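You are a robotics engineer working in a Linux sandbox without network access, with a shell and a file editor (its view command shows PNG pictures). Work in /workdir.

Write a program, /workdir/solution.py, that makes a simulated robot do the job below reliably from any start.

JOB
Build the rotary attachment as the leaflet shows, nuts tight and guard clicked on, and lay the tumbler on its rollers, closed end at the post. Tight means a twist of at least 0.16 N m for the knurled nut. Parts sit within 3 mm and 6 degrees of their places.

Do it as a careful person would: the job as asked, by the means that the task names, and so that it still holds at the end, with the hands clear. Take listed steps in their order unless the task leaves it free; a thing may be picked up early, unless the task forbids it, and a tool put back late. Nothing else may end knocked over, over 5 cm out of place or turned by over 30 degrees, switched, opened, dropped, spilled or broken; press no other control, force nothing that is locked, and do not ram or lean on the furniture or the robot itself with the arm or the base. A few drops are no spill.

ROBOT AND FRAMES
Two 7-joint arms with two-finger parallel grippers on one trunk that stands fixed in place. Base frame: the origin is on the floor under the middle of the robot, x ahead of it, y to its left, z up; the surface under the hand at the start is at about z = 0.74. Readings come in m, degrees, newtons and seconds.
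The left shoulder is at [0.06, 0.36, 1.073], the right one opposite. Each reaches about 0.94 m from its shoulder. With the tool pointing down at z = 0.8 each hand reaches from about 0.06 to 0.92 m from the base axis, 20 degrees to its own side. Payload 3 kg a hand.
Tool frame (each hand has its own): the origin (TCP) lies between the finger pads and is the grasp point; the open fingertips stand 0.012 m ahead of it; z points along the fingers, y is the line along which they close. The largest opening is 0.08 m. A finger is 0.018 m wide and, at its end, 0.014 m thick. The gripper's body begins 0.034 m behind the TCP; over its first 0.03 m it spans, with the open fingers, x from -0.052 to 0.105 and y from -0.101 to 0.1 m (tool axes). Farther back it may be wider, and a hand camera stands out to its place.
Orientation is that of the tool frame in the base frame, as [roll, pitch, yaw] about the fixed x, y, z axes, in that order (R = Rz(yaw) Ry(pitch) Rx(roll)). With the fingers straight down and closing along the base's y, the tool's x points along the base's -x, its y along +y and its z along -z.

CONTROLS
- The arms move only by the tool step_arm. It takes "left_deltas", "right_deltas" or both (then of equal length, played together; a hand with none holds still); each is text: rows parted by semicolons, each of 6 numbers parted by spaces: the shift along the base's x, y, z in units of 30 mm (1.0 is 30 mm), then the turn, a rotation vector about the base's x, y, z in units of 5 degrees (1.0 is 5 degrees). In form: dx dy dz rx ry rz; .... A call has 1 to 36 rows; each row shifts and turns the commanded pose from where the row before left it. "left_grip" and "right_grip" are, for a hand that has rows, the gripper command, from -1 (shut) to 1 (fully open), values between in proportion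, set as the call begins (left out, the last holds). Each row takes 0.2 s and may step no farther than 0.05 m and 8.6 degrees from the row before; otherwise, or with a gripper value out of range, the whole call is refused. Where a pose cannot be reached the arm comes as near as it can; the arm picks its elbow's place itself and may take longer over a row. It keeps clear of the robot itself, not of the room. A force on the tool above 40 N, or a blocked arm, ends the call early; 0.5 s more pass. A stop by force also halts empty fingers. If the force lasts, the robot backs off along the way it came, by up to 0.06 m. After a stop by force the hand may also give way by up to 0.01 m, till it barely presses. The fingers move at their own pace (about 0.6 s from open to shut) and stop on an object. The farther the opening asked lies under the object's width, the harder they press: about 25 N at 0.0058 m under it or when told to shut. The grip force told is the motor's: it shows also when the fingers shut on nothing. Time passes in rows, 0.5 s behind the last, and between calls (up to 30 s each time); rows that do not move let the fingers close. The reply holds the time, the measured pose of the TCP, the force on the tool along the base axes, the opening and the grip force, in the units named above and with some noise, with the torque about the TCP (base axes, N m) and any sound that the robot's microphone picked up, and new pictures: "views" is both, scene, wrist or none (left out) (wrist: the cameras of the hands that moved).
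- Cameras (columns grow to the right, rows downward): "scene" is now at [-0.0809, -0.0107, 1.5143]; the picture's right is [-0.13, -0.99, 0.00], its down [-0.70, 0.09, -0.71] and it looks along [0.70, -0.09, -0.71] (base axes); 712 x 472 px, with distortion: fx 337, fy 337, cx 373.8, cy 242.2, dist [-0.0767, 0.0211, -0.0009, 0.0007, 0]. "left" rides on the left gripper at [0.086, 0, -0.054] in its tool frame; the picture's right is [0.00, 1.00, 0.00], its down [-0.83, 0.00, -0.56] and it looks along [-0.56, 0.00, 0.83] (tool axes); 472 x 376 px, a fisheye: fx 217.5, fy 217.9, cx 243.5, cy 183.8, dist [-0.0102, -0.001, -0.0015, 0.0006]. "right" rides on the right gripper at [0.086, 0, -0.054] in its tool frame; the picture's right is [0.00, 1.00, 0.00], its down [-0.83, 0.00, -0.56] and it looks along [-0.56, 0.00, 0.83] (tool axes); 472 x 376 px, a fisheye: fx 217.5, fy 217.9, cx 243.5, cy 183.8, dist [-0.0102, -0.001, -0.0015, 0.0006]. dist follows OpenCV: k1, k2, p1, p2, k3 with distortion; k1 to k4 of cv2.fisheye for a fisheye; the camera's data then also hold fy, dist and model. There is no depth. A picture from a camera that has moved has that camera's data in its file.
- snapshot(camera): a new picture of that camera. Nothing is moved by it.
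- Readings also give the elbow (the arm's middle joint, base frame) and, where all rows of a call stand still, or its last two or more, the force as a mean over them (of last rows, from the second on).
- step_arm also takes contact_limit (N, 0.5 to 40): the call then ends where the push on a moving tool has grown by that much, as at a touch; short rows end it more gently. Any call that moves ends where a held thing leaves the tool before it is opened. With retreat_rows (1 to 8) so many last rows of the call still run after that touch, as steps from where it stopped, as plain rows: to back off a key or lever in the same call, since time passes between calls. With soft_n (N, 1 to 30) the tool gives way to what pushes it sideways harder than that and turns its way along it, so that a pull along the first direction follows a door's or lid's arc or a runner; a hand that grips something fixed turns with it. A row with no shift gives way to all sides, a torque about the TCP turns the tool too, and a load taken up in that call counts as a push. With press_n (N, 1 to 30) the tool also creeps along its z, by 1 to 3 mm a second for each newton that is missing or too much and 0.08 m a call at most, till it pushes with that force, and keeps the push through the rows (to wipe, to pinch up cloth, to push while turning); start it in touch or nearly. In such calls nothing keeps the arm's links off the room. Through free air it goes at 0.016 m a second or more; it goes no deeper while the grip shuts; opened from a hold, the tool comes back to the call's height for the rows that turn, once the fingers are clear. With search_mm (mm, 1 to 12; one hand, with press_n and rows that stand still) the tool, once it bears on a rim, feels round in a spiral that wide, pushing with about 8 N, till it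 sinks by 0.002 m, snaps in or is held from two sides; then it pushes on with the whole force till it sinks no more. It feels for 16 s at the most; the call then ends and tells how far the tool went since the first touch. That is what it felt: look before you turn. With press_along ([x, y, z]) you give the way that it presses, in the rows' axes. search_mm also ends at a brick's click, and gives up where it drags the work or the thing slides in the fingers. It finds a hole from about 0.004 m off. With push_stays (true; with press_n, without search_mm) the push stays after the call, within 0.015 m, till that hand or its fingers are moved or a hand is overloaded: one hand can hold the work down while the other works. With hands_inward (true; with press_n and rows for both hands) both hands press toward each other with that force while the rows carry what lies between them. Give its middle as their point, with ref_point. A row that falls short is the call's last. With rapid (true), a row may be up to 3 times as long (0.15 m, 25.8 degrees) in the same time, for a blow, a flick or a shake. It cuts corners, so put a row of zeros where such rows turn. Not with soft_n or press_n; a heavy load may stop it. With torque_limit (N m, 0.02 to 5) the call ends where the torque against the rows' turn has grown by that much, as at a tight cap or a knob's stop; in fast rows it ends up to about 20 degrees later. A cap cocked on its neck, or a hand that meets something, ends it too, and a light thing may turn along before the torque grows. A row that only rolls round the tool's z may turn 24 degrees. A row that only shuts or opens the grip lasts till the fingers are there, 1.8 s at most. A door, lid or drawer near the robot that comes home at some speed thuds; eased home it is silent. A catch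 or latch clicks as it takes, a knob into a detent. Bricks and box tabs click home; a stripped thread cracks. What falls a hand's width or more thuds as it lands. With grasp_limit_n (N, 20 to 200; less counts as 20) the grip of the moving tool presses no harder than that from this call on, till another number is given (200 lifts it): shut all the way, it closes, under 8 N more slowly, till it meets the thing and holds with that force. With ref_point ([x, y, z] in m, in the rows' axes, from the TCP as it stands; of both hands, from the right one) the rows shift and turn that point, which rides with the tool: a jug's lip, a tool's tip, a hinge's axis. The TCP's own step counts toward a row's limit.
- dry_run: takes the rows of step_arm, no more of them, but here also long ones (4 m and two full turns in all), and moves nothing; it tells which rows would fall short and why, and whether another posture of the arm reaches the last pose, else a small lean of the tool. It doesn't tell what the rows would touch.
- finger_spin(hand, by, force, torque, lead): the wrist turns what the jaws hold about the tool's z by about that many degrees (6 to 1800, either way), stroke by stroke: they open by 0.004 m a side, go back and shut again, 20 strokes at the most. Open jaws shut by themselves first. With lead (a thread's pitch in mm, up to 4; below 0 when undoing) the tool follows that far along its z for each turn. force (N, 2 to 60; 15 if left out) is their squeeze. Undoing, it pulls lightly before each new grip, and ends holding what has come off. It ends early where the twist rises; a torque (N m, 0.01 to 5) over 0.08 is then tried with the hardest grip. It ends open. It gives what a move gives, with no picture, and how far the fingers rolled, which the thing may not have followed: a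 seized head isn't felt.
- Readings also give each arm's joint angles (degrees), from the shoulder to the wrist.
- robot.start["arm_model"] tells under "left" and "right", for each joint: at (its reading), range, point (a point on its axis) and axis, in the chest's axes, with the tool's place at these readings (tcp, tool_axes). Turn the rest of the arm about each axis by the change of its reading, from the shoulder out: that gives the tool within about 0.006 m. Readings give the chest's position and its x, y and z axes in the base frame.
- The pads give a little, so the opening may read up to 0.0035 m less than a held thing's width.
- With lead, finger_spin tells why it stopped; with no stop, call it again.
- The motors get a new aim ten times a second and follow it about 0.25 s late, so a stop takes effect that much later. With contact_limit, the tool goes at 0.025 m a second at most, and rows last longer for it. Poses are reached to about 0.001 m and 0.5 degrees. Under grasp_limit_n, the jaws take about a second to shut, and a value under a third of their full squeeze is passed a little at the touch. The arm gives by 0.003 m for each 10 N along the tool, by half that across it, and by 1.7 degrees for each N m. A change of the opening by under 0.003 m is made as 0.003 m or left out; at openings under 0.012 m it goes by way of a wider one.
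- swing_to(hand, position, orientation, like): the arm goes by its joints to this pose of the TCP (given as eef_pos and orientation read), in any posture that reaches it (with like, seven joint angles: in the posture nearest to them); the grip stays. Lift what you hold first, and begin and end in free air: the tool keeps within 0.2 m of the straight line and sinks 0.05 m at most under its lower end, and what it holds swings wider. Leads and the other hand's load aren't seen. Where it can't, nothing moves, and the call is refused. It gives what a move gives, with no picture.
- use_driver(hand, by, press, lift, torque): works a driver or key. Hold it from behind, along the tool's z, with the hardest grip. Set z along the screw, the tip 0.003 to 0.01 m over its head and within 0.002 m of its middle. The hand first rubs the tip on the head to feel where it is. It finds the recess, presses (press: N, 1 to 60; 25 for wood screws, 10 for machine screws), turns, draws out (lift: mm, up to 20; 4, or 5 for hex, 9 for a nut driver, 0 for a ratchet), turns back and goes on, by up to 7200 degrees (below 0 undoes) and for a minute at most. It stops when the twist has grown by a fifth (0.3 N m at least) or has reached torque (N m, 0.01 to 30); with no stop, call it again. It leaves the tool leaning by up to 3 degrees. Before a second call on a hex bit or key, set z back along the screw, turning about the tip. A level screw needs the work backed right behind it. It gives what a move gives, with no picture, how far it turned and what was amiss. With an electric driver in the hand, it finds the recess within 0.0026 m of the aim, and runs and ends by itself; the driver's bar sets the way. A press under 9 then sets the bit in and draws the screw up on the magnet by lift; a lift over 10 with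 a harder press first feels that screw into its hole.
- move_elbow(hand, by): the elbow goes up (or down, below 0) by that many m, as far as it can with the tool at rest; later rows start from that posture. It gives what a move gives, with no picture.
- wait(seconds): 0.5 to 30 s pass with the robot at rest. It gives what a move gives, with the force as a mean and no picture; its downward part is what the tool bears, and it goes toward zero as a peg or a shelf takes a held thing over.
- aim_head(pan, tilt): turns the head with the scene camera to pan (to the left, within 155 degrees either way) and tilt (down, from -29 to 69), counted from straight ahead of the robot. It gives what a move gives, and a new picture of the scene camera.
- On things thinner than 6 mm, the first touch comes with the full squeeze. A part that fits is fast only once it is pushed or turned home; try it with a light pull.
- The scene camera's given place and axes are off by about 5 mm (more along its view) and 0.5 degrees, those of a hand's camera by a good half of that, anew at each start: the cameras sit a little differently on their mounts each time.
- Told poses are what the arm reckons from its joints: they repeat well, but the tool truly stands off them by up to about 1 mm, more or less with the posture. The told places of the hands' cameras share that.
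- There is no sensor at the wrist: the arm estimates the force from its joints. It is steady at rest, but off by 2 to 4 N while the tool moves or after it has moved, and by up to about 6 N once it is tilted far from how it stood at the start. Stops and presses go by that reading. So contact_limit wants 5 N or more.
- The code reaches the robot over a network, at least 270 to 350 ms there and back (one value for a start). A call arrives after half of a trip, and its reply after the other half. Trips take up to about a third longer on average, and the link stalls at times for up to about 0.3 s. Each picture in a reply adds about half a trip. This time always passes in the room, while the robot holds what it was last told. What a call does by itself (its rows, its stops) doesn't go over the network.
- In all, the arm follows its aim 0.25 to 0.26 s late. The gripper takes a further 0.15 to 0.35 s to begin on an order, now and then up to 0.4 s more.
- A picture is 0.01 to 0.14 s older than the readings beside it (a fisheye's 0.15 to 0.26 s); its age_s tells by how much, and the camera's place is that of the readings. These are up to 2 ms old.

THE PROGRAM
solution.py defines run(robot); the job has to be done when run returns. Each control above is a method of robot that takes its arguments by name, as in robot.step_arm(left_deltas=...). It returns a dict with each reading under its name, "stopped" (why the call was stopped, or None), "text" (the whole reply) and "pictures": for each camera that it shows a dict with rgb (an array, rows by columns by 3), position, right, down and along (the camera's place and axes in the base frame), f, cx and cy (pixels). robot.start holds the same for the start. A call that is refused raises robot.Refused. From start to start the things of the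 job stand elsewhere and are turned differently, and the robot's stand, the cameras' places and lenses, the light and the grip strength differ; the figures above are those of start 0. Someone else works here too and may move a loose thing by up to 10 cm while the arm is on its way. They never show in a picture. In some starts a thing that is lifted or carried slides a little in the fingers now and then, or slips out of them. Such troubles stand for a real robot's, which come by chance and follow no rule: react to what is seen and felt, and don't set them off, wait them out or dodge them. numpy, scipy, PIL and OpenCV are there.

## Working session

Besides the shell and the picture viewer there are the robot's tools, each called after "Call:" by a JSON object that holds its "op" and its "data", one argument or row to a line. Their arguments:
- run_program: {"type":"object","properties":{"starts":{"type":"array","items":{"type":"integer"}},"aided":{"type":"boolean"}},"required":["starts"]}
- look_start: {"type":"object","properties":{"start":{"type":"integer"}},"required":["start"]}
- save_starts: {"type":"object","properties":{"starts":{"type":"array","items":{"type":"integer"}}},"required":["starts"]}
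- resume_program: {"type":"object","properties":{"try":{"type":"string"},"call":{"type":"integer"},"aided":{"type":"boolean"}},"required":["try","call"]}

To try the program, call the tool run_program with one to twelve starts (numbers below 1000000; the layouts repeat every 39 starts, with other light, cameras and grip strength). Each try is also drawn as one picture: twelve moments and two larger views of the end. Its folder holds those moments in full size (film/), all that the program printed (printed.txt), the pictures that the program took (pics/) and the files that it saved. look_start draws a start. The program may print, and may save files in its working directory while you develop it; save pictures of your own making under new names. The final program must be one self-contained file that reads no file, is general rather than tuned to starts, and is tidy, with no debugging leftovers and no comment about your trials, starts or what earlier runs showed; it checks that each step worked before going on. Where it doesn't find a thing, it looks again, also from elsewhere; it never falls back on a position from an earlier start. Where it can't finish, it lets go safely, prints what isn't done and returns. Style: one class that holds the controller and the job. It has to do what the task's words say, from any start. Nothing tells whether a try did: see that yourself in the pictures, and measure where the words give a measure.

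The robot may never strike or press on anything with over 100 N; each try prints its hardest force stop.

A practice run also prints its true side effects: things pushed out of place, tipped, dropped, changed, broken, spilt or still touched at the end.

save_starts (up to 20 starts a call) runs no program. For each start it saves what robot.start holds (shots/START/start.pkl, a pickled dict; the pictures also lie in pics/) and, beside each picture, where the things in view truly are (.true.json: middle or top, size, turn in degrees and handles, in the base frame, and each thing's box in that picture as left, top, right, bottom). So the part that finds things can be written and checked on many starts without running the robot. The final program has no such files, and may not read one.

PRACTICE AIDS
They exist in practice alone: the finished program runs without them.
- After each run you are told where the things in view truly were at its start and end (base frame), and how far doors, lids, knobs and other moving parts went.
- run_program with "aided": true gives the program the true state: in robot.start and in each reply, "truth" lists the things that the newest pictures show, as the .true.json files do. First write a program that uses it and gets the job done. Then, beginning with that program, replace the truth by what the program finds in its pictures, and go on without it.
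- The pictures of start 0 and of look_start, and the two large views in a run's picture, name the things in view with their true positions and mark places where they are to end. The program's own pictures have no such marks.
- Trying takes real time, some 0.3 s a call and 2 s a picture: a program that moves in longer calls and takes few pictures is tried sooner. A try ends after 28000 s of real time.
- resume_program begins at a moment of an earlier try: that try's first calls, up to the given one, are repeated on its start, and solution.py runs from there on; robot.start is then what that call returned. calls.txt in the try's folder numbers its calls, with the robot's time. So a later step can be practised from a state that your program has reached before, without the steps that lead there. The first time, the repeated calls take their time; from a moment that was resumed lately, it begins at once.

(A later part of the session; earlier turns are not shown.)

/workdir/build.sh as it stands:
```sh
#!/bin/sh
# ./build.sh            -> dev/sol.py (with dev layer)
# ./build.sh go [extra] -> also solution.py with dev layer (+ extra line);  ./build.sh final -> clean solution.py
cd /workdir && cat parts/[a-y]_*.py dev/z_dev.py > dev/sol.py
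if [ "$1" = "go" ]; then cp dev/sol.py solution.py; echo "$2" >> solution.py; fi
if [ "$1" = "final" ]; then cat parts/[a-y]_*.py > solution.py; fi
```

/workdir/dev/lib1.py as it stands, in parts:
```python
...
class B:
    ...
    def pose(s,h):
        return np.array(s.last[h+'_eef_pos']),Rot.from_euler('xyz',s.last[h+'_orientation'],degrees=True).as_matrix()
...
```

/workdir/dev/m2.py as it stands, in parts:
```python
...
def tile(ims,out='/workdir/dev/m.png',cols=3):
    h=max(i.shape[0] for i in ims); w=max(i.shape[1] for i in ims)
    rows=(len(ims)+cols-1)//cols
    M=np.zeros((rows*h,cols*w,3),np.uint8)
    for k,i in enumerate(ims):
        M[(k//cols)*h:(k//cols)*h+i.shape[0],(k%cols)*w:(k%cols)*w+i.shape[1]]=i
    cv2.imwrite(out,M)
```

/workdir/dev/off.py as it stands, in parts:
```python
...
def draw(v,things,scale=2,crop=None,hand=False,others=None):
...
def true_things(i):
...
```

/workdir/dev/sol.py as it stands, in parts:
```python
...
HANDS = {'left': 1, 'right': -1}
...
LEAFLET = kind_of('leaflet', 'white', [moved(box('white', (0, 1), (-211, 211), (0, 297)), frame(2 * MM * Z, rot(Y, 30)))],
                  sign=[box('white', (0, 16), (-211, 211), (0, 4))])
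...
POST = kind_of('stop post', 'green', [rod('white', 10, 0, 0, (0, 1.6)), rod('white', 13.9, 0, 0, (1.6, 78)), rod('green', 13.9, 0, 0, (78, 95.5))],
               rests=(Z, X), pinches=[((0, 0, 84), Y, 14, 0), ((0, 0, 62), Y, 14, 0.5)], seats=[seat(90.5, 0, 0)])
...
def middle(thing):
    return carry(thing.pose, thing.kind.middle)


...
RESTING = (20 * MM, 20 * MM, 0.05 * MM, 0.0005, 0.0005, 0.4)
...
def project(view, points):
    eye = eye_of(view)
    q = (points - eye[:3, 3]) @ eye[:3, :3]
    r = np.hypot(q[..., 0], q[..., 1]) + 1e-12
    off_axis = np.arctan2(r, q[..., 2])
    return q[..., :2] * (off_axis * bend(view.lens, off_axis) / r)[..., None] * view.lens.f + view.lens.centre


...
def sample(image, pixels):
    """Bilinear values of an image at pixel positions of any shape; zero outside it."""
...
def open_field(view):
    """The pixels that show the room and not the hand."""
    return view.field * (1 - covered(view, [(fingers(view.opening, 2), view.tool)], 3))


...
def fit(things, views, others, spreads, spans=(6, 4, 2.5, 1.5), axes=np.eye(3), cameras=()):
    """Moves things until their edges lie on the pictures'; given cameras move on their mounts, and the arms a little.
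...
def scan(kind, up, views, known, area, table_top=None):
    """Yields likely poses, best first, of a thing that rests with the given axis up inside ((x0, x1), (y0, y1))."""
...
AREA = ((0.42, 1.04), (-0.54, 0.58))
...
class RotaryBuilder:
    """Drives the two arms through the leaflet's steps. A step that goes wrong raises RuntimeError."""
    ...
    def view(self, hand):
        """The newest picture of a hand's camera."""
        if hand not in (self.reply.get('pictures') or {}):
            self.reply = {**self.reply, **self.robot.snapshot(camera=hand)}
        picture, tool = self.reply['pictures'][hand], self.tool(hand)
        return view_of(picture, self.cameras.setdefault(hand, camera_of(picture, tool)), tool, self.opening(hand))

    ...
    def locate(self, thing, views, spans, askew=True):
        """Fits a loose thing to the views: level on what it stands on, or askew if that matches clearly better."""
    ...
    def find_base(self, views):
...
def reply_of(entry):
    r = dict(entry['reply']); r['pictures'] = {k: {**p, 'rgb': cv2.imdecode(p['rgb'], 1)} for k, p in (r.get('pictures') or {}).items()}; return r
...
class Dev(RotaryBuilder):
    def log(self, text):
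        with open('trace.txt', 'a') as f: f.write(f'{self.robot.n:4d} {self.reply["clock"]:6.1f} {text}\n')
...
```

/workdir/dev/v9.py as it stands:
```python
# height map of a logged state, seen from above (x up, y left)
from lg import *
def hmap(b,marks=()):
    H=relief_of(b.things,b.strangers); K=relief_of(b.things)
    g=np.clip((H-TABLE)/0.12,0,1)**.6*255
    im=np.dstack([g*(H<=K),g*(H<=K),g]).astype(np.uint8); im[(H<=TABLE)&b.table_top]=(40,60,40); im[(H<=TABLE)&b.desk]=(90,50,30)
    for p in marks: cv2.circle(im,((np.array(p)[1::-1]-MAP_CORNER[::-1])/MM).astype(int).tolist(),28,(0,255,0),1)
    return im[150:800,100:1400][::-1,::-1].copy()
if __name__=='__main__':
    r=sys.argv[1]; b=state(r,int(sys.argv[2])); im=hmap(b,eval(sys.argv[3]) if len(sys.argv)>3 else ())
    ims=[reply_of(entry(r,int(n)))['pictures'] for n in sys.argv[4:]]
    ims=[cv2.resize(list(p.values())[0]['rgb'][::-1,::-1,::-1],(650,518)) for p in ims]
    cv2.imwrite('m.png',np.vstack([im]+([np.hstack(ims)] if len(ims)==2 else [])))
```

```bash
cd /workdir; cat dev/v13.py; cat dev/off.py; cat dev/u4.py; cat dev/ed.py; grep -h "held up" runs/01[678]*/trace.txt | awk '{$1="";$2="";print}' | sort | uniq -c; ls runs
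```

```text
from ev import *
from v9 import hmap
ims=[]
for r in sys.argv[1:]:
    b=survey(r); ims.append(cv2.resize(hmap(b),None,fx=.55,fy=.55,interpolation=cv2.INTER_AREA))
    for t in b.things: vars(t).pop('relief',None)
    import sol; open('map_%s.pkl'%r.split('start')[1],'wb').write(sol._dumps((b.things,b.strangers,b.desk,b.table_top)))
cv2.imwrite('m.png',np.vstack([np.hstack(ims[i:i+2]) for i in range(0,len(ims),2)]))
import sys,json,glob,os,time,re; sys.path.insert(0,'/workdir/dev')
from sol import *
from m2 import tile
from truth import truth
np.set_printoptions(precision=2,suppress=True,linewidth=200)
MOUNT=frame((0.086,0,-0.054),np.array([[0,1,0],[-0.8267,0,-0.5626],[-0.5626,0,0.8267]]).T)
def cams(): return {h:Record(error=np.eye(4),mount=MOUNT) for h in HANDS}
def picture(path):
    c=json.load(open(path.replace('.png','.json'))); c['rgb']=cv2.imread(path)[:,:,::-1]; return c
def load(path,C,opening=0.08):
    c=picture(path); v=view_of(c,C.setdefault(path.split('_')[-1][:-4],Record(error=np.eye(4),mount=MOUNT)),camera_of(c,np.eye(4)).mount@inverse(MOUNT),opening); v.rgb=c['rgb']; v.name=os.path.basename(path); return v
def draw(v,things,scale=2,crop=None,hand=False,others=None):
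    im=cv2.resize((255*(v.rgb[:,:,::-1]/255)**0.8).astype(np.uint8),None,fx=scale,fy=scale,interpolation=cv2.INTER_CUBIC)
    pts=[]
    for t in things:
        e=outline(v,t,things if others is None else others)
        if e is None: continue
        pts.append(e.pixels)
        for p in (e.pixels+0.5)*scale-0.5: cv2.circle(im,(int(round(p[0])),int(round(p[1]))),1 if scale>3 else 0,(0,255,0),-1)
    if hand:
        m=cv2.resize(open_field(v),None,fx=scale,fy=scale); im[cv2.Canny((m*255).astype(np.uint8),50,100)>0]=(0,0,255)
    if crop is not None and pts:
        P=np.vstack(pts[:1]); lo=np.maximum((P.min(0)-crop)*scale,0).astype(int); hi=((P.max(0)+crop)*scale).astype(int); im=im[lo[1]:hi[1],lo[0]:hi[0]]
    im=im[::-1,::-1].copy(); cv2.putText(im,v.name,(3,12),0,0.4,(0,255,255),1); return im
NAMES={'rotary base':BASE,'bearing block':BLOCK,'stepper motor':MOTOR,'drive roller':ROLLER,'keeper bar':BAR,'knurled nut':NUT,'gear guard':GUARD,'stop post':POST,'steel tumbler':TUMBLER}
def true_things(i):
    out=[]
    for t in truth(i%39):
        k=NAMES.get(t['name'])
        if k is None: continue
        R=rot(Z,t['yaw'])
        if k is ROLLER: R=LYING
        elif t['tilt']: R=R@rot(X,t['tilt'])
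        out.append(Record(kind=k,pose=frame(np.array(t['centre'])-R@k.middle+[0,0,0.0005*(k in(BLOCK,NUT))+0.002*(k is BASE)],R),tilt=t['tilt']))
    return out
def say(t):
    R=t.pose[:3,:3]; return '%-13s %s yaw %6.1f tilt %5.1f q %.2f n %d'%(t.kind.name,np.round(middle(t)*1000,1),math.degrees(math.atan2(R[1,0],R[0,0])),angle(R[:,2],Z),getattr(t,'quality',-1),getattr(t,'support',-1))
class Fake: start={'clock':0,'left_eef_pos':[.6,.25,1.],'right_eef_pos':[.6,-.25,1.],'left_orientation':[180,0,180],'right_orientation':[180,0,180]}
# planner on true layouts
from off import *
def scene(i):
    b=RotaryBuilder(Fake); T=true_things(i)
    for t in T: t.seat=None
    b.base=[t for t in T if t.kind is BASE][0]; b.base.pose[2,3]=TABLE
    post=[t for t in T if t.kind is POST][0].pose[:3,3]
    T.append(Record(kind=TRAY,pose=frame((post[0],post[1]+.105,TABLE)),seat=None))
    T.append(Record(kind=LEAFLET,pose=frame((post[0]+.25,post[1]+.055,TABLE)),seat=None))
    for r in [t for t in T if t.kind is ROLLER]: T.append(Record(kind=CRADLE,pose=frame((*r.pose[:2,3],TABLE)),seat=None))
    b.things=T; b.strangers=np.full(MAP_SIZE,TABLE,np.float32); b.table_top=np.zeros(MAP_SIZE,bool)
    b.table_top[int((post[0]-.09-MAP_CORNER[0])/MM):int((post[0]+.4-MAP_CORNER[0])/MM),int((post[1]-.29-MAP_CORNER[1])/MM):int((post[1]+.42-MAP_CORNER[1])/MM)]=True; b.desk=b.table_top
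    return b
def lean(t): return angle(t[:3,2],-Z)
def simulate(i,verbose=False):
    b=scene(i); out=[]; t0=time.time(); legs=[]
    def do(leg):
        a,c=leg.tools[:2]; k=leg.thing.kind
        out.append('%s%s%s%d/%d(%.0f)'%(k.name.split()[-1][:2],'' if leg.final else '>',leg.hand[0].upper(),lean(a),lean(c),leg.cost)); legs.append((leg.hand,a,c,k.name))
        b.working=leg.hand; leg.thing.pose=leg.target
        if verbose and not leg.final: print(say(leg.thing))
    for kind in ORDER:
        for s in sorted(kind.seats,key=lambda s:(s[0,3]>0,-(b.base.pose@s)[0,3])):
            for n in range(4):
                try: leg=b.plan(kind,b.base.pose@shifted(s,kind.entry*(kind is NUT)))
                except RuntimeError as e: out.append('!!'+kind.name); break
                do(leg)
                if leg.final:
                    nut=leg.thing; nut.seat=s; nut.pose=b.base.pose@s
                    for m in range(3*(kind is NUT)):
                        try: st=b.clear_plan(lambda g: b.stroke(nut,g(nut)),NUT)
                        except RuntimeError: out.append('!!arc'); break
                        if st.thing is nut:
                            out.append('[%s%d %d]'%(st.hand[0].upper(),lean(st.tools[0]),10*len(st.tools)-10)); legs.append((st.hand,st.tools[0],st.tools[-1],'arc')); break
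                        do(st)
                    break
            else: out.append('!!loop')
    print(i,'%.0fs'%(time.time()-t0),' '.join(out),flush=True); return legs
if __name__=='__main__':
    import pickle
    for i in map(int,sys.argv[1:]): pickle.dump(simulate(i),open('legs%d.pkl'%i,'wb'))
# tiny edit helper:  with Ed('parts/x.py') as R: R(old,new)
class Ed:
    def __init__(s,p): s.p='/workdir/'+p; s.t=open(s.p).read()
    def __enter__(s): return s
    def __call__(s,a,b,n=1):
        assert s.t.count(a)==n,(s.t.count(a),a); s.t=s.t.replace(a,b)
    def between(s,a,z,b):
        i=s.t.index(a); j=s.t.index(z,i+1) if z else len(s.t); s.t=s.t[:i]+b+s.t[j:]
    def __exit__(s,e,*_):
        if e is None: open(s.p,'w').write(s.t)
      1   * the bearing block is held up 11 mm above its place
      1   * the bearing block is held up 12 mm above its place
      1   * the bearing block is held up 16 mm above its place
      1   * the bearing block is held up 18 mm above its place
      1   * the bearing block is held up 21 mm above its place
      1   * the bearing block is held up 24 mm above its place
      1   * the bearing block is held up 25 mm above its place
      1   * the bearing block is held up 26 mm above its place
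      2   * the bearing block is held up 27 mm above its place
      2   * the bearing block is held up 3 mm above its place
      1   * the bearing block is held up 40 mm above its place
      2   * the bearing block is held up 41 mm above its place
      2   * the bearing block is held up 42 mm above its place
      1   * the bearing block is held up 43 mm above its place
      1   * the bearing block is held up 45 mm above its place
      1   * the keeper bar is held up 11 mm above its place
      1   * the keeper bar is held up 12 mm above its place
      1   * the keeper bar is held up 3 mm above its place
      2   * the knurled nut is held up 7 mm above its place
      1   * the knurled nut is held up 8 mm above its place
      4   * the knurled nut is held up 9 mm above its place
      1   * the motor is held up 10 mm above its place
      1   * the roller is held up 3 mm above its place
      2   * the stop post is held up 23 mm above its place
      5   * the stop post is held up 24 mm above its place
      1   * the stop post is held up 25 mm above its place
003_start3
004_start0
005_start0
006_start0
007_start0
008_start0
009_start1
009_start2
009_start3
009_start37
009_start6
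009_start7
010_start0
011_start0
012_start0
013_start0
013_start2
014_start2
015_start2
016_start0
016_start2
016_start4
016_start5
017_start2
018_start1
018_start15
018_start16
018_start37
018_start7
018_start8
```

```bash
cd /workdir; cat dev/ev.py dev/v9.py dev/lg.py; grep -h -B3 -A3 "block is held up [12][4-8] " runs/01[68]*/trace.txt | head -80
```

```text
# replays survey + near vision of logged runs against the truth
from lg import *
import sol
def terr(rep,t):
    c=[(middle(t)-u['centre']-np.array([0,0,.0005*(t.kind in(BLOCK,NUT))+.002*(t.kind is BASE)]),u) for u in truths(rep) if TRUE.get(u['name']) is t.kind]
    if not c: return None,None
    d,u=min(c,key=lambda e:np.linalg.norm(e[0])); return d*1000,u
def survey(r,verbose=True):
    L=log(r); b=RotaryBuilder(Fake); V=[]; T=[]
    for e in L:
        if e['n']==0 or e['stack'].startswith('survey'):
            b.reply=reply_of(e); T+=truths(b.reply)
            for h in b.reply['pictures']:
                if h in HANDS:
                    v=b.view(h); v.rgb=b.reply['pictures'][h]['rgb']; v.name='%d%s'%(e['n'],h[0])
                    if e['n']: V.append(v)
    t0=time.time(); b.map_table(V); b.V=V
    if verbose:
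        print(r,'%.0fs'%(time.time()-t0),[np.r_[c.error[:3,3],rotvec(c.error[:3,:3])]*1000 for c in b.cameras.values()])
        print('  ','; '.join('%s q%.2f %s'%(t.kind.name.split()[-1],t.quality,'' if (d:=terr({'truth':T},t)[0]) is None else np.round(d,1)) for t in b.things if t.kind is not CRADLE))
        print('   MISSING',[k.name for k in (TRAY,LEAFLET)+ORDER if len(b.loose(k))<(len(k.seats) or 1)])
    return b
def near(r,C,verbose):
    L=log(r); S={}
    for e in L[:-1]:
        for h in (e['reply'].get('pictures') or {}):
            if h not in HANDS or not e['n']: continue
            if e['stack'].endswith('take>travel'):
                b=state(r,e['n']); b.cameras=C; v=b.view(h); t=min([t for t in b.things if t.kind.seats],key=lambda t:np.linalg.norm(middle(t)-carry(v.tool,(0,0,.06))))
                b.locate(t,[v],NEAR_SPANS); d,u=terr(b.reply,t)
                if d is not None and t.quality>.3:
                    d=d@v.tool[:3,:3]; S.setdefault('pick',[]).append(d)
                    if verbose: print(e['n'],h[0],'pick',t.kind.name,'q%.2f'%t.quality,d,'tilt %.1f/%s'%(angle(t.pose[:3,2],Z),u['tilt']))
            if e['stack'].endswith('insert>travel'):
                b=state(r,e['n']); b.cameras=C; v=b.view(h); t=b.held; t.pose=v.tool@t.in_hand
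                try: b.sight_held(v)
                except RuntimeError as x: print(e['n'],x)
                b.sight_base([v]); d,u=terr(b.reply,t); db,_=terr(b.reply,b.base)
                if d is None or db is None: continue
                S.setdefault('held',[]).append(d@v.tool[:3,:3]); S.setdefault('rel',[]).append((d-db)@v.tool[:3,:3]); S.setdefault('base',[]).append(db)
                if verbose: print(e['n'],h[0],'held',t.kind.name,'q%.2f'%t.quality,d,'tilt %.1f/%s'%(angle(t.pose[:3,2],Z),u['tilt']),'base q%.2f'%b.base.quality,db,'rel',d-db)
    for k,a in S.items(): print('  ',k,len(a),'mean',np.mean(a,0),'sd',np.std(a,0))
if __name__=='__main__':
    for r in sys.argv[2:]:
        b=survey(r)
        if 'n' in sys.argv[1]: near(r,b.cameras,'v' in sys.argv[1])
# height map of a logged state, seen from above (x up, y left)
from lg import *
def hmap(b,marks=()):
    H=relief_of(b.things,b.strangers); K=relief_of(b.things)
    g=np.clip((H-TABLE)/0.12,0,1)**.6*255
    im=np.dstack([g*(H<=K),g*(H<=K),g]).astype(np.uint8); im[(H<=TABLE)&b.table_top]=(40,60,40); im[(H<=TABLE)&b.desk]=(90,50,30)
    for p in marks: cv2.circle(im,((np.array(p)[1::-1]-MAP_CORNER[::-1])/MM).astype(int).tolist(),28,(0,255,0),1)
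    return im[150:800,100:1400][::-1,::-1].copy()
if __name__=='__main__':
    r=sys.argv[1]; b=state(r,int(sys.argv[2])); im=hmap(b,eval(sys.argv[3]) if len(sys.argv)>3 else ())
    ims=[reply_of(entry(r,int(n)))['pictures'] for n in sys.argv[4:]]
    ims=[cv2.resize(list(p.values())[0]['rgb'][::-1,::-1,::-1],(650,518)) for p in ims]
    cv2.imwrite('m.png',np.vstack([im]+([np.hstack(ims)] if len(ims)==2 else [])))
from off import *

def folder(r): return r if r.startswith('/') else '/workdir/runs/'+r
_L={}
def log(r):
    if r not in _L: _L[r]=read_log(folder(r))
    return _L[r]
def entry(r,n): return [e for e in log(r) if e['n']==n][0]
def state(r,n,reply=None):
    """builder with the state held when call n was asked for, and the reply of call n (or another)"""
    b=RotaryBuilder(Fake); restore(b,log(r),n); b.reply=reply_of(entry(r,n if reply is None else reply))
    for c in b.cameras.values(): vars(c).setdefault('mount',MOUNT)
    return b
def truths(rep):
    T=rep.get('truth') or []; return T['things'] if isinstance(T,dict) else T
def show(r,a,z):
    for e in log(r):
        if a<=e['n']<=z:
            k=e['kw']; p=e['reply']; h='left' if 'left_deltas' in k or k.get('camera')=='left' else 'right'
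            rows=k.get(h+'_deltas','').split(';'); o={x:(round(y,2) if isinstance(y,float) else y) for x,y in k.items() if 'deltas' not in x}
            d=np.sum([[float(v) for v in w.split()] for w in rows if w]or[[0]*6],0)*np.array([30,30,30,5,5,5])
            print(e['n'],'%.1f'%p['clock'],h[0],'>'.join(e['stack'].split('>')[-3:]),len(rows),np.round(d,1),o,'->',np.round(np.array(p[h+'_eef_pos'])*1000,1),'F',p[h+'_contact_force'],'w%.1f'%(p[h+'_width']*1000),(p.get('stopped') or '')[:70],p.get('sound') or '')
def pics(r,ns,scale=2,crop=None,cols=3,kinds=None):
    ims=[]
    for n in ns:
        b=state(r,n+1 if n+1<=log(r)[-1]['n'] else n,n)
        for h in b.reply['pictures']:
            if h not in HANDS: continue
            v=b.view(h); v.rgb=b.reply['pictures'][h]['rgb']; v.name='%d %s'%(n,h)
            ts=sorted(b.things,key=lambda t:(t is not b.held, np.linalg.norm(middle(t)-v.tool[:3,3])))
            ims.append(draw(v,ts,scale,crop))
    tile(ims,cols=cols)
if __name__=='__main__':
    if sys.argv[2]=='p': pics(sys.argv[1],[int(v) for v in sys.argv[3].split(',')],*map(eval,sys.argv[4:]))
    else: show(sys.argv[1],int(sys.argv[2]),int(sys.argv[3]))
  24   93.1   held(slid [ 0.7  0.1 -0.2] 5.1) bearing block q0.75 [769  71 839] err [-2.7  0.9  0.3] yaw 84.9/-95.0 tilt 5.0/0
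  24   93.1   base(True moved [-0.3  0.4] 0.52) base q0.79 [789  14 778] err [-1.4  0.3  1.7] yaw -95.6/-96.0 tilt 0.0/0
  26   96.7 * the bearing block is held up 45 mm above its place
  29  105.5 * the bearing block is held up 16 mm above its place
  34  116.8   base(True moved [-0.5  0.3] 0.32) base q0.78 [788  15 778] err [-0.9 -0.4  1.8] yaw -95.3/-95.0 tilt 0.0/0
  34  116.8   sits(True off 0.8) bearing block q0.82 [769  70 771] err [-0.6  0.5 -0.2] yaw 84.6/-95.0 tilt 1.2/0
  34  116.8 * bearing block: done
--
  57  185.5   confirm(moved 2.8) bearing block q0.68 [928 270 758] err [-2.   2.2  0.6] yaw 55.5/56.0 tilt 0.0/0
  61  195.4   held(slid [-1.3 -0.   0.4] 5.2) bearing block q0.81 [790 -45 824] err [-1.5 -0.3  0.9] yaw 95.2/96.0 tilt 5.2/0
  61  195.4   base(True moved [0.1 0.8] 0.09) base q0.76 [802  76 777] err [-2.   1.   1.1] yaw -84.5/-85.0 tilt 0.1/0
  63  199.5 * the bearing block is held up 27 mm above its place
  66  207.4 * the bearing block is held up 25 mm above its place
  69  215.4 * the bearing block is held up 21 mm above its place
  72  223.3 * the bearing block is held up 18 mm above its place
  77  234.3   held(slid [-0.9  0.1  0.1] 3.2) bearing block q0.77 [790 -45 826] err [-1.   0.3  1.5] yaw 95.5/96.0 tilt 3.0/2
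  77  234.3   base(True moved [ 0.  -1.4] 0.17) base q0.79 [802  75 778] err [-1.   0.6  1.9] yaw -84.3/-84.0 tilt 0.0/0
  79  237.8 * the bearing block is held up 43 mm above its place
  82  246.0 * the bearing block is held up 27 mm above its place
  85  253.9 * the bearing block is held up 26 mm above its place
  88  261.9 * the bearing block is held up 24 mm above its place
  92  271.4 * the bearing block does not go in
  96  282.5   confirm(moved 1.0) bearing block q0.73 [709   9 758] err [-0.5  2.8  0.6] yaw -0.6/0.0 tilt 0.0/0
  96  282.5 take bearing block left final cost 3.3 leans [30, 30] tight 0
```

```bash
cd /workdir/dev; ../build.sh; cat > v14.py <<'E'
from ev import *
ims=[]
for r in sys.argv[1:]:
    L=log(r); b=RotaryBuilder(Fake); V=[]
    for e in L:
        if e['n'] and e['stack'].startswith('survey'):
            b.reply=reply_of(e)
            for h in b.reply['pictures']:
                if h in HANDS:
                    v=b.view(h); v.rgb=b.reply['pictures'][h]['rgb']; v.name='%d%s'%(e['n'],h[0]); V.append(v)
    b.find_base(V); fit(b.things,V,[],[RESTING],spans=(8,6,4,2.5,1.5),cameras=list(b.cameras.values()))
    post=[t for t in true_things(int(r.split('start')[1])) if t.kind is POST][0].pose[:3,3]
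    print(r,say(b.base),'post',post)
    area=((b.base.pose[0,3]+.06,AREA[0][1]+.05),AREA[1]); ts=[]
    for g in itertools.islice(scan(LEAFLET,Z,V,b.things,area),5):
        t=Record(kind=LEAFLET,pose=g,seat=None); print('  guess',np.round(g[:2,3],3),round(math.degrees(math.atan2(g[1,0],g[0,0]))),end=' ')
        b.locate(t,V,(10,6,4),False); q=t.quality; b.locate(t,V,(4,2.5,1.5),False); print('%.2f'%q,np.round(t.pose[:2,3],3),say(t), sum(sample(open_field(v), project(v, middle(t))) > 0.5 for v in V)); ts.append(t)
    if len(ims)<16: ims+=[draw(v,ts[:1],0.8) for v in V]
tile(ims,cols=4)
E
python v14.py 018_start16 016_start4 018_start1 018_start7 018_start8 018_start15 018_start37 016_start0 016_start2 016_start5
```

```text
018_start16 base          [803.5  74.9 777.9] yaw  -84.5 tilt   0.0 q 0.79 n 3065 post [ 0.65 -0.01  0.75]
  guess [ 0.9  -0.03] 0 0.74 [ 0.9  -0.03] leaflet       [974.7 -33.9 870.4] yaw   -0.9 tilt   0.0 q 0.75 n 805 1
  guess [ 0.9  -0.05] 0 0.74 [ 0.9  -0.03] leaflet       [974.7 -33.9 870.4] yaw   -0.9 tilt   0.0 q 0.75 n 805 1
  guess [ 0.92 -0.03] 180 0.47 [ 0.9  -0.03] leaflet       [826.6 -27.7 870.4] yaw  178.7 tilt   0.0 q 0.50 n 528 4
  guess [ 1.07 -0.04] 0 0.25 [ 1.06 -0.04] leaflet       [1131.6  -39.   870.4] yaw    0.5 tilt   0.0 q 0.30 n 744 4
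  guess [ 1.09 -0.06] 180 0.19 [ 1.07 -0.06] leaflet       [999.7 -55.9 870.4] yaw  176.5 tilt   0.0 q 0.24 n 390 2
016_start4 base          [789.  110.5 778. ] yaw  -96.5 tilt   0.0 q 0.74 n 2984 post [ 0.65 -0.01  0.75]
  guess [0.89 0.02] 0 0.76 [0.89 0.02] leaflet       [968.9  20.1 870.4] yaw   -1.8 tilt   0.0 q 0.77 n 858 1
  guess [0.91 0.02] 180 0.52 [0.9  0.02] leaflet       [820.8  21.  870.4] yaw  178.1 tilt   0.0 q 0.52 n 503 3
  guess [0.89 0.01] 0 0.76 [0.89 0.02] leaflet       [968.9  20.1 870.4] yaw   -1.8 tilt   0.0 q 0.77 n 857 1
  guess [0.92 0.05] 176 0.46 [0.9  0.05] leaflet       [821.6  53.8 870.4] yaw  177.9 tilt   0.0 q 0.48 n 534 3
  guess [0.92 0.01] 176 0.48 [0.9  0.02] leaflet       [820.8  23.6 870.4] yaw  178.0 tilt   0.0 q 0.53 n 503 3
018_start1 base          [797.9 159.4 777.9] yaw  -87.6 tilt   0.0 q 0.76 n 3001 post [0.65 0.09 0.75]
  guess [0.89 0.13] 0 0.73 [0.89 0.12] leaflet       [967.4 124.2 870.4] yaw   -0.9 tilt   0.0 q 0.74 n 890 3
  guess [0.91 0.13] 180 0.39 [0.9  0.12] leaflet       [821.8 124.6 870.3] yaw -179.8 tilt   0.0 q 0.43 n 553 3
  guess [0.89 0.11] 0 0.73 [0.89 0.12] leaflet       [967.4 124.2 870.4] yaw   -0.9 tilt   0.0 q 0.74 n 890 3
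  guess [0.92 0.16] 180 0.25 [0.9  0.17] leaflet       [824.  163.8 870.4] yaw -177.6 tilt   0.0 q 0.33 n 468 5
  guess [1.07 0.12] 0 0.21 [1.06 0.12] leaflet       [1133.   113.8  870.4] yaw   -4.9 tilt   0.0 q 0.25 n 796 4
018_start7 base          [801.7 106.4 777.9] yaw  -85.4 tilt   0.0 q 0.73 n 3080 post [0.65 0.04 0.75]
  guess [0.9 0.1] 0 0.75 [0.9 0.1] leaflet       [970.8  95.1 870.4] yaw    0.1 tilt   0.0 q 0.76 n 858 2
  guess [0.92 0.1 ] 180 0.46 [0.9  0.09] leaflet       [823.3  93.3 870.4] yaw -179.8 tilt   0.0 q 0.53 n 499 5
  guess [0.9  0.11] 0 0.75 [0.9 0.1] leaflet       [970.8  95.1 870.4] yaw    0.1 tilt   0.0 q 0.76 n 858 2
  guess [1.07 0.09] 0 0.23 [1.07 0.09] leaflet       [1149.9   87.2  870.4] yaw   -4.5 tilt   0.0 q 0.27 n 693 2
  guess [0.92 0.11] 180 0.49 [0.9  0.12] leaflet       [823.2 115.  870.4] yaw -179.9 tilt   0.0 q 0.56 n 435 5
018_start8 base          [775.8 162.4 777.9] yaw  -89.8 tilt   0.0 q 0.76 n 3008 post [0.65 0.09 0.75]
  guess [0.87 0.11] 0 0.72 [0.87 0.11] leaflet       [943.3 108.5 870.4] yaw   -0.9 tilt   0.0 q 0.73 n 875 2
  guess [0.89 0.11] 180 0.35 [0.87 0.1 ] leaflet       [796.7 102.7 870.3] yaw  179.6 tilt   0.0 q 0.44 n 526 3
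  guess [0.87 0.1 ] 0 0.72 [0.87 0.11] leaflet       [943.3 108.5 870.4] yaw   -0.9 tilt   0.0 q 0.73 n 875 2
  guess [1.07 0.06] 0 0.20 [1.05 0.06] leaflet       [1121.3   51.3  870.4] yaw   -5.3 tilt   0.0 q 0.21 n 704 3
  guess [0.89 0.26] 176 0.35 [0.87 0.26] leaflet       [798.1 257.2 870.4] yaw  179.2 tilt   0.0 q 0.40 n 493 3
018_start15 base          [790.   13.3 778. ] yaw  -95.6 tilt   0.0 q 0.76 n 2982 post [ 0.65 -0.06  0.75]
  guess [0.9  0.04] 0 0.76 [0.89 0.04] leaflet       [968.1  43.3 870.4] yaw   -0.7 tilt   0.0 q 0.76 n 826 2
  guess [0.91 0.04] 180 0.61 [0.9  0.04] leaflet       [820.1  45.5 870.4] yaw  179.3 tilt   0.0 q 0.63 n 440 4
  guess [0.89 0.03] 0 0.76 [0.89 0.04] leaflet       [968.1  43.3 870.4] yaw   -0.7 tilt   0.0 q 0.76 n 826 2
  guess [0.92 0.07] 176 0.55 [0.9  0.07] leaflet       [820.3  73.5 870.4] yaw  179.3 tilt   0.0 q 0.57 n 432 4
  guess [0.92 0.03] 180 0.49 [0.9  0.03] leaflet       [820.6  31.1 870.4] yaw  179.8 tilt   0.0 q 0.56 n 432 4
018_start37 base          [848.   63.7 778. ] yaw  -93.5 tilt   0.0 q 0.75 n 2990 post [ 0.69 -0.01  0.75]
  guess [0.95 0.05] 0 0.72 [0.95 0.05] leaflet       [1025.5   51.4  870.4] yaw    0.2 tilt   0.0 q 0.76 n 895 3
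  guess [0.97 0.05] 180 0.57 [0.95 0.05] leaflet       [877.6  50.8 870.4] yaw -179.9 tilt   0.0 q 0.59 n 521 5
  guess [0.97 0.07] 180 0.53 [0.95 0.07] leaflet       [877.4  66.3 870.4] yaw -180.0 tilt   0.0 q 0.56 n 482 6
  guess [0.95 0.07] 0 0.72 [0.95 0.05] leaflet       [1025.5   51.4  870.4] yaw    0.2 tilt   0.0 q 0.76 n 895 3
  guess [0.97 0.08] 176 0.52 [0.95 0.09] leaflet       [877.4  86.9 870.4] yaw -180.0 tilt   0.0 q 0.54 n 473 6
016_start0 base          [756.8 -31.1 778.1] yaw  -86.5 tilt   0.0 q 0.76 n 3046 post [ 0.59 -0.11  0.75]
  guess [ 0.85 -0.04] 0 0.71 [ 0.85 -0.04] leaflet       [924.8 -43.1 870.4] yaw   -1.5 tilt   0.0 q 0.73 n 828 2
  guess [ 0.87 -0.04] 180 0.36 [ 0.85 -0.05] leaflet       [779.6 -46.2 870.4] yaw  179.9 tilt   0.0 q 0.42 n 525 2
  guess [ 0.85 -0.06] 0 0.71 [ 0.85 -0.04] leaflet       [924.8 -43.1 870.4] yaw   -1.5 tilt   0.0 q 0.73 n 827 2
  guess [0.87 0.02] 176 0.42 [0.85 0.03] leaflet       [779.4  30.4 870.4] yaw  179.0 tilt   0.0 q 0.46 n 423 3
  guess [ 0.85 -0.09] -4 0.51 [ 0.85 -0.1 ] leaflet       [923.5 -97.1 870.4] yaw   -1.6 tilt   0.0 q 0.52 n 873 2
016_start2 base          [800.7  54.  778. ] yaw  -96.2 tilt   0.0 q 0.79 n 2999 post [ 0.65 -0.06  0.75]
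  guess [ 0.9  -0.01] 0 0.79 [ 0.9  -0.01] leaflet       [970.9  -5.1 870.4] yaw    0.4 tilt   0.0 q 0.81 n 909 2
  guess [ 0.9  -0.02] 0 0.79 [ 0.9  -0.01] leaflet       [970.9  -5.1 870.4] yaw    0.4 tilt   0.0 q 0.81 n 909 2
  guess [ 0.92 -0.01] 180 0.51 [ 0.9  -0.01] leaflet       [822.7  -8.8 870.4] yaw -179.8 tilt   0.0 q 0.52 n 540 3
  guess [0.89 0.01] 0 0.79 [ 0.9  -0.01] leaflet       [970.9  -5.1 870.4] yaw    0.4 tilt   0.0 q 0.81 n 909 2
  guess [0.92 0.02] 176 0.33 [0.9  0.04] leaflet       [822.6  37.9 870.4] yaw -179.9 tilt   0.0 q 0.49 n 519 3
016_start5 base          [745.7 150.7 777.9] yaw  -90.9 tilt   0.0 q 0.80 n 3009 post [0.59 0.04 0.75]
  guess [0.84 0.02] 0 0.74 [0.84 0.02] leaflet       [916.4  21.6 870.4] yaw   -0.6 tilt   0.0 q 0.75 n 791 2
  guess [0.84 0.01] 0 0.74 [0.84 0.02] leaflet       [916.4  21.6 870.4] yaw   -0.6 tilt   0.0 q 0.75 n 791 2
  guess [ 1.07 -0.22] 0 0.28 [ 1.05 -0.22] leaflet       [1123.8 -225.7  870.4] yaw   -5.9 tilt   0.0 q 0.35 n 552 0
  guess [ 1.09 -0.22] 180 0.30 [ 1.05 -0.22] leaflet       [ 977.6 -211.8  870.4] yaw  172.8 tilt   0.0 q 0.35 n 282 2
  guess [0.86 0.02] 180 0.49 [0.84 0.02] leaflet       [768.6  23.5 870.4] yaw  179.2 tilt   0.0 q 0.51 n 479 3
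```

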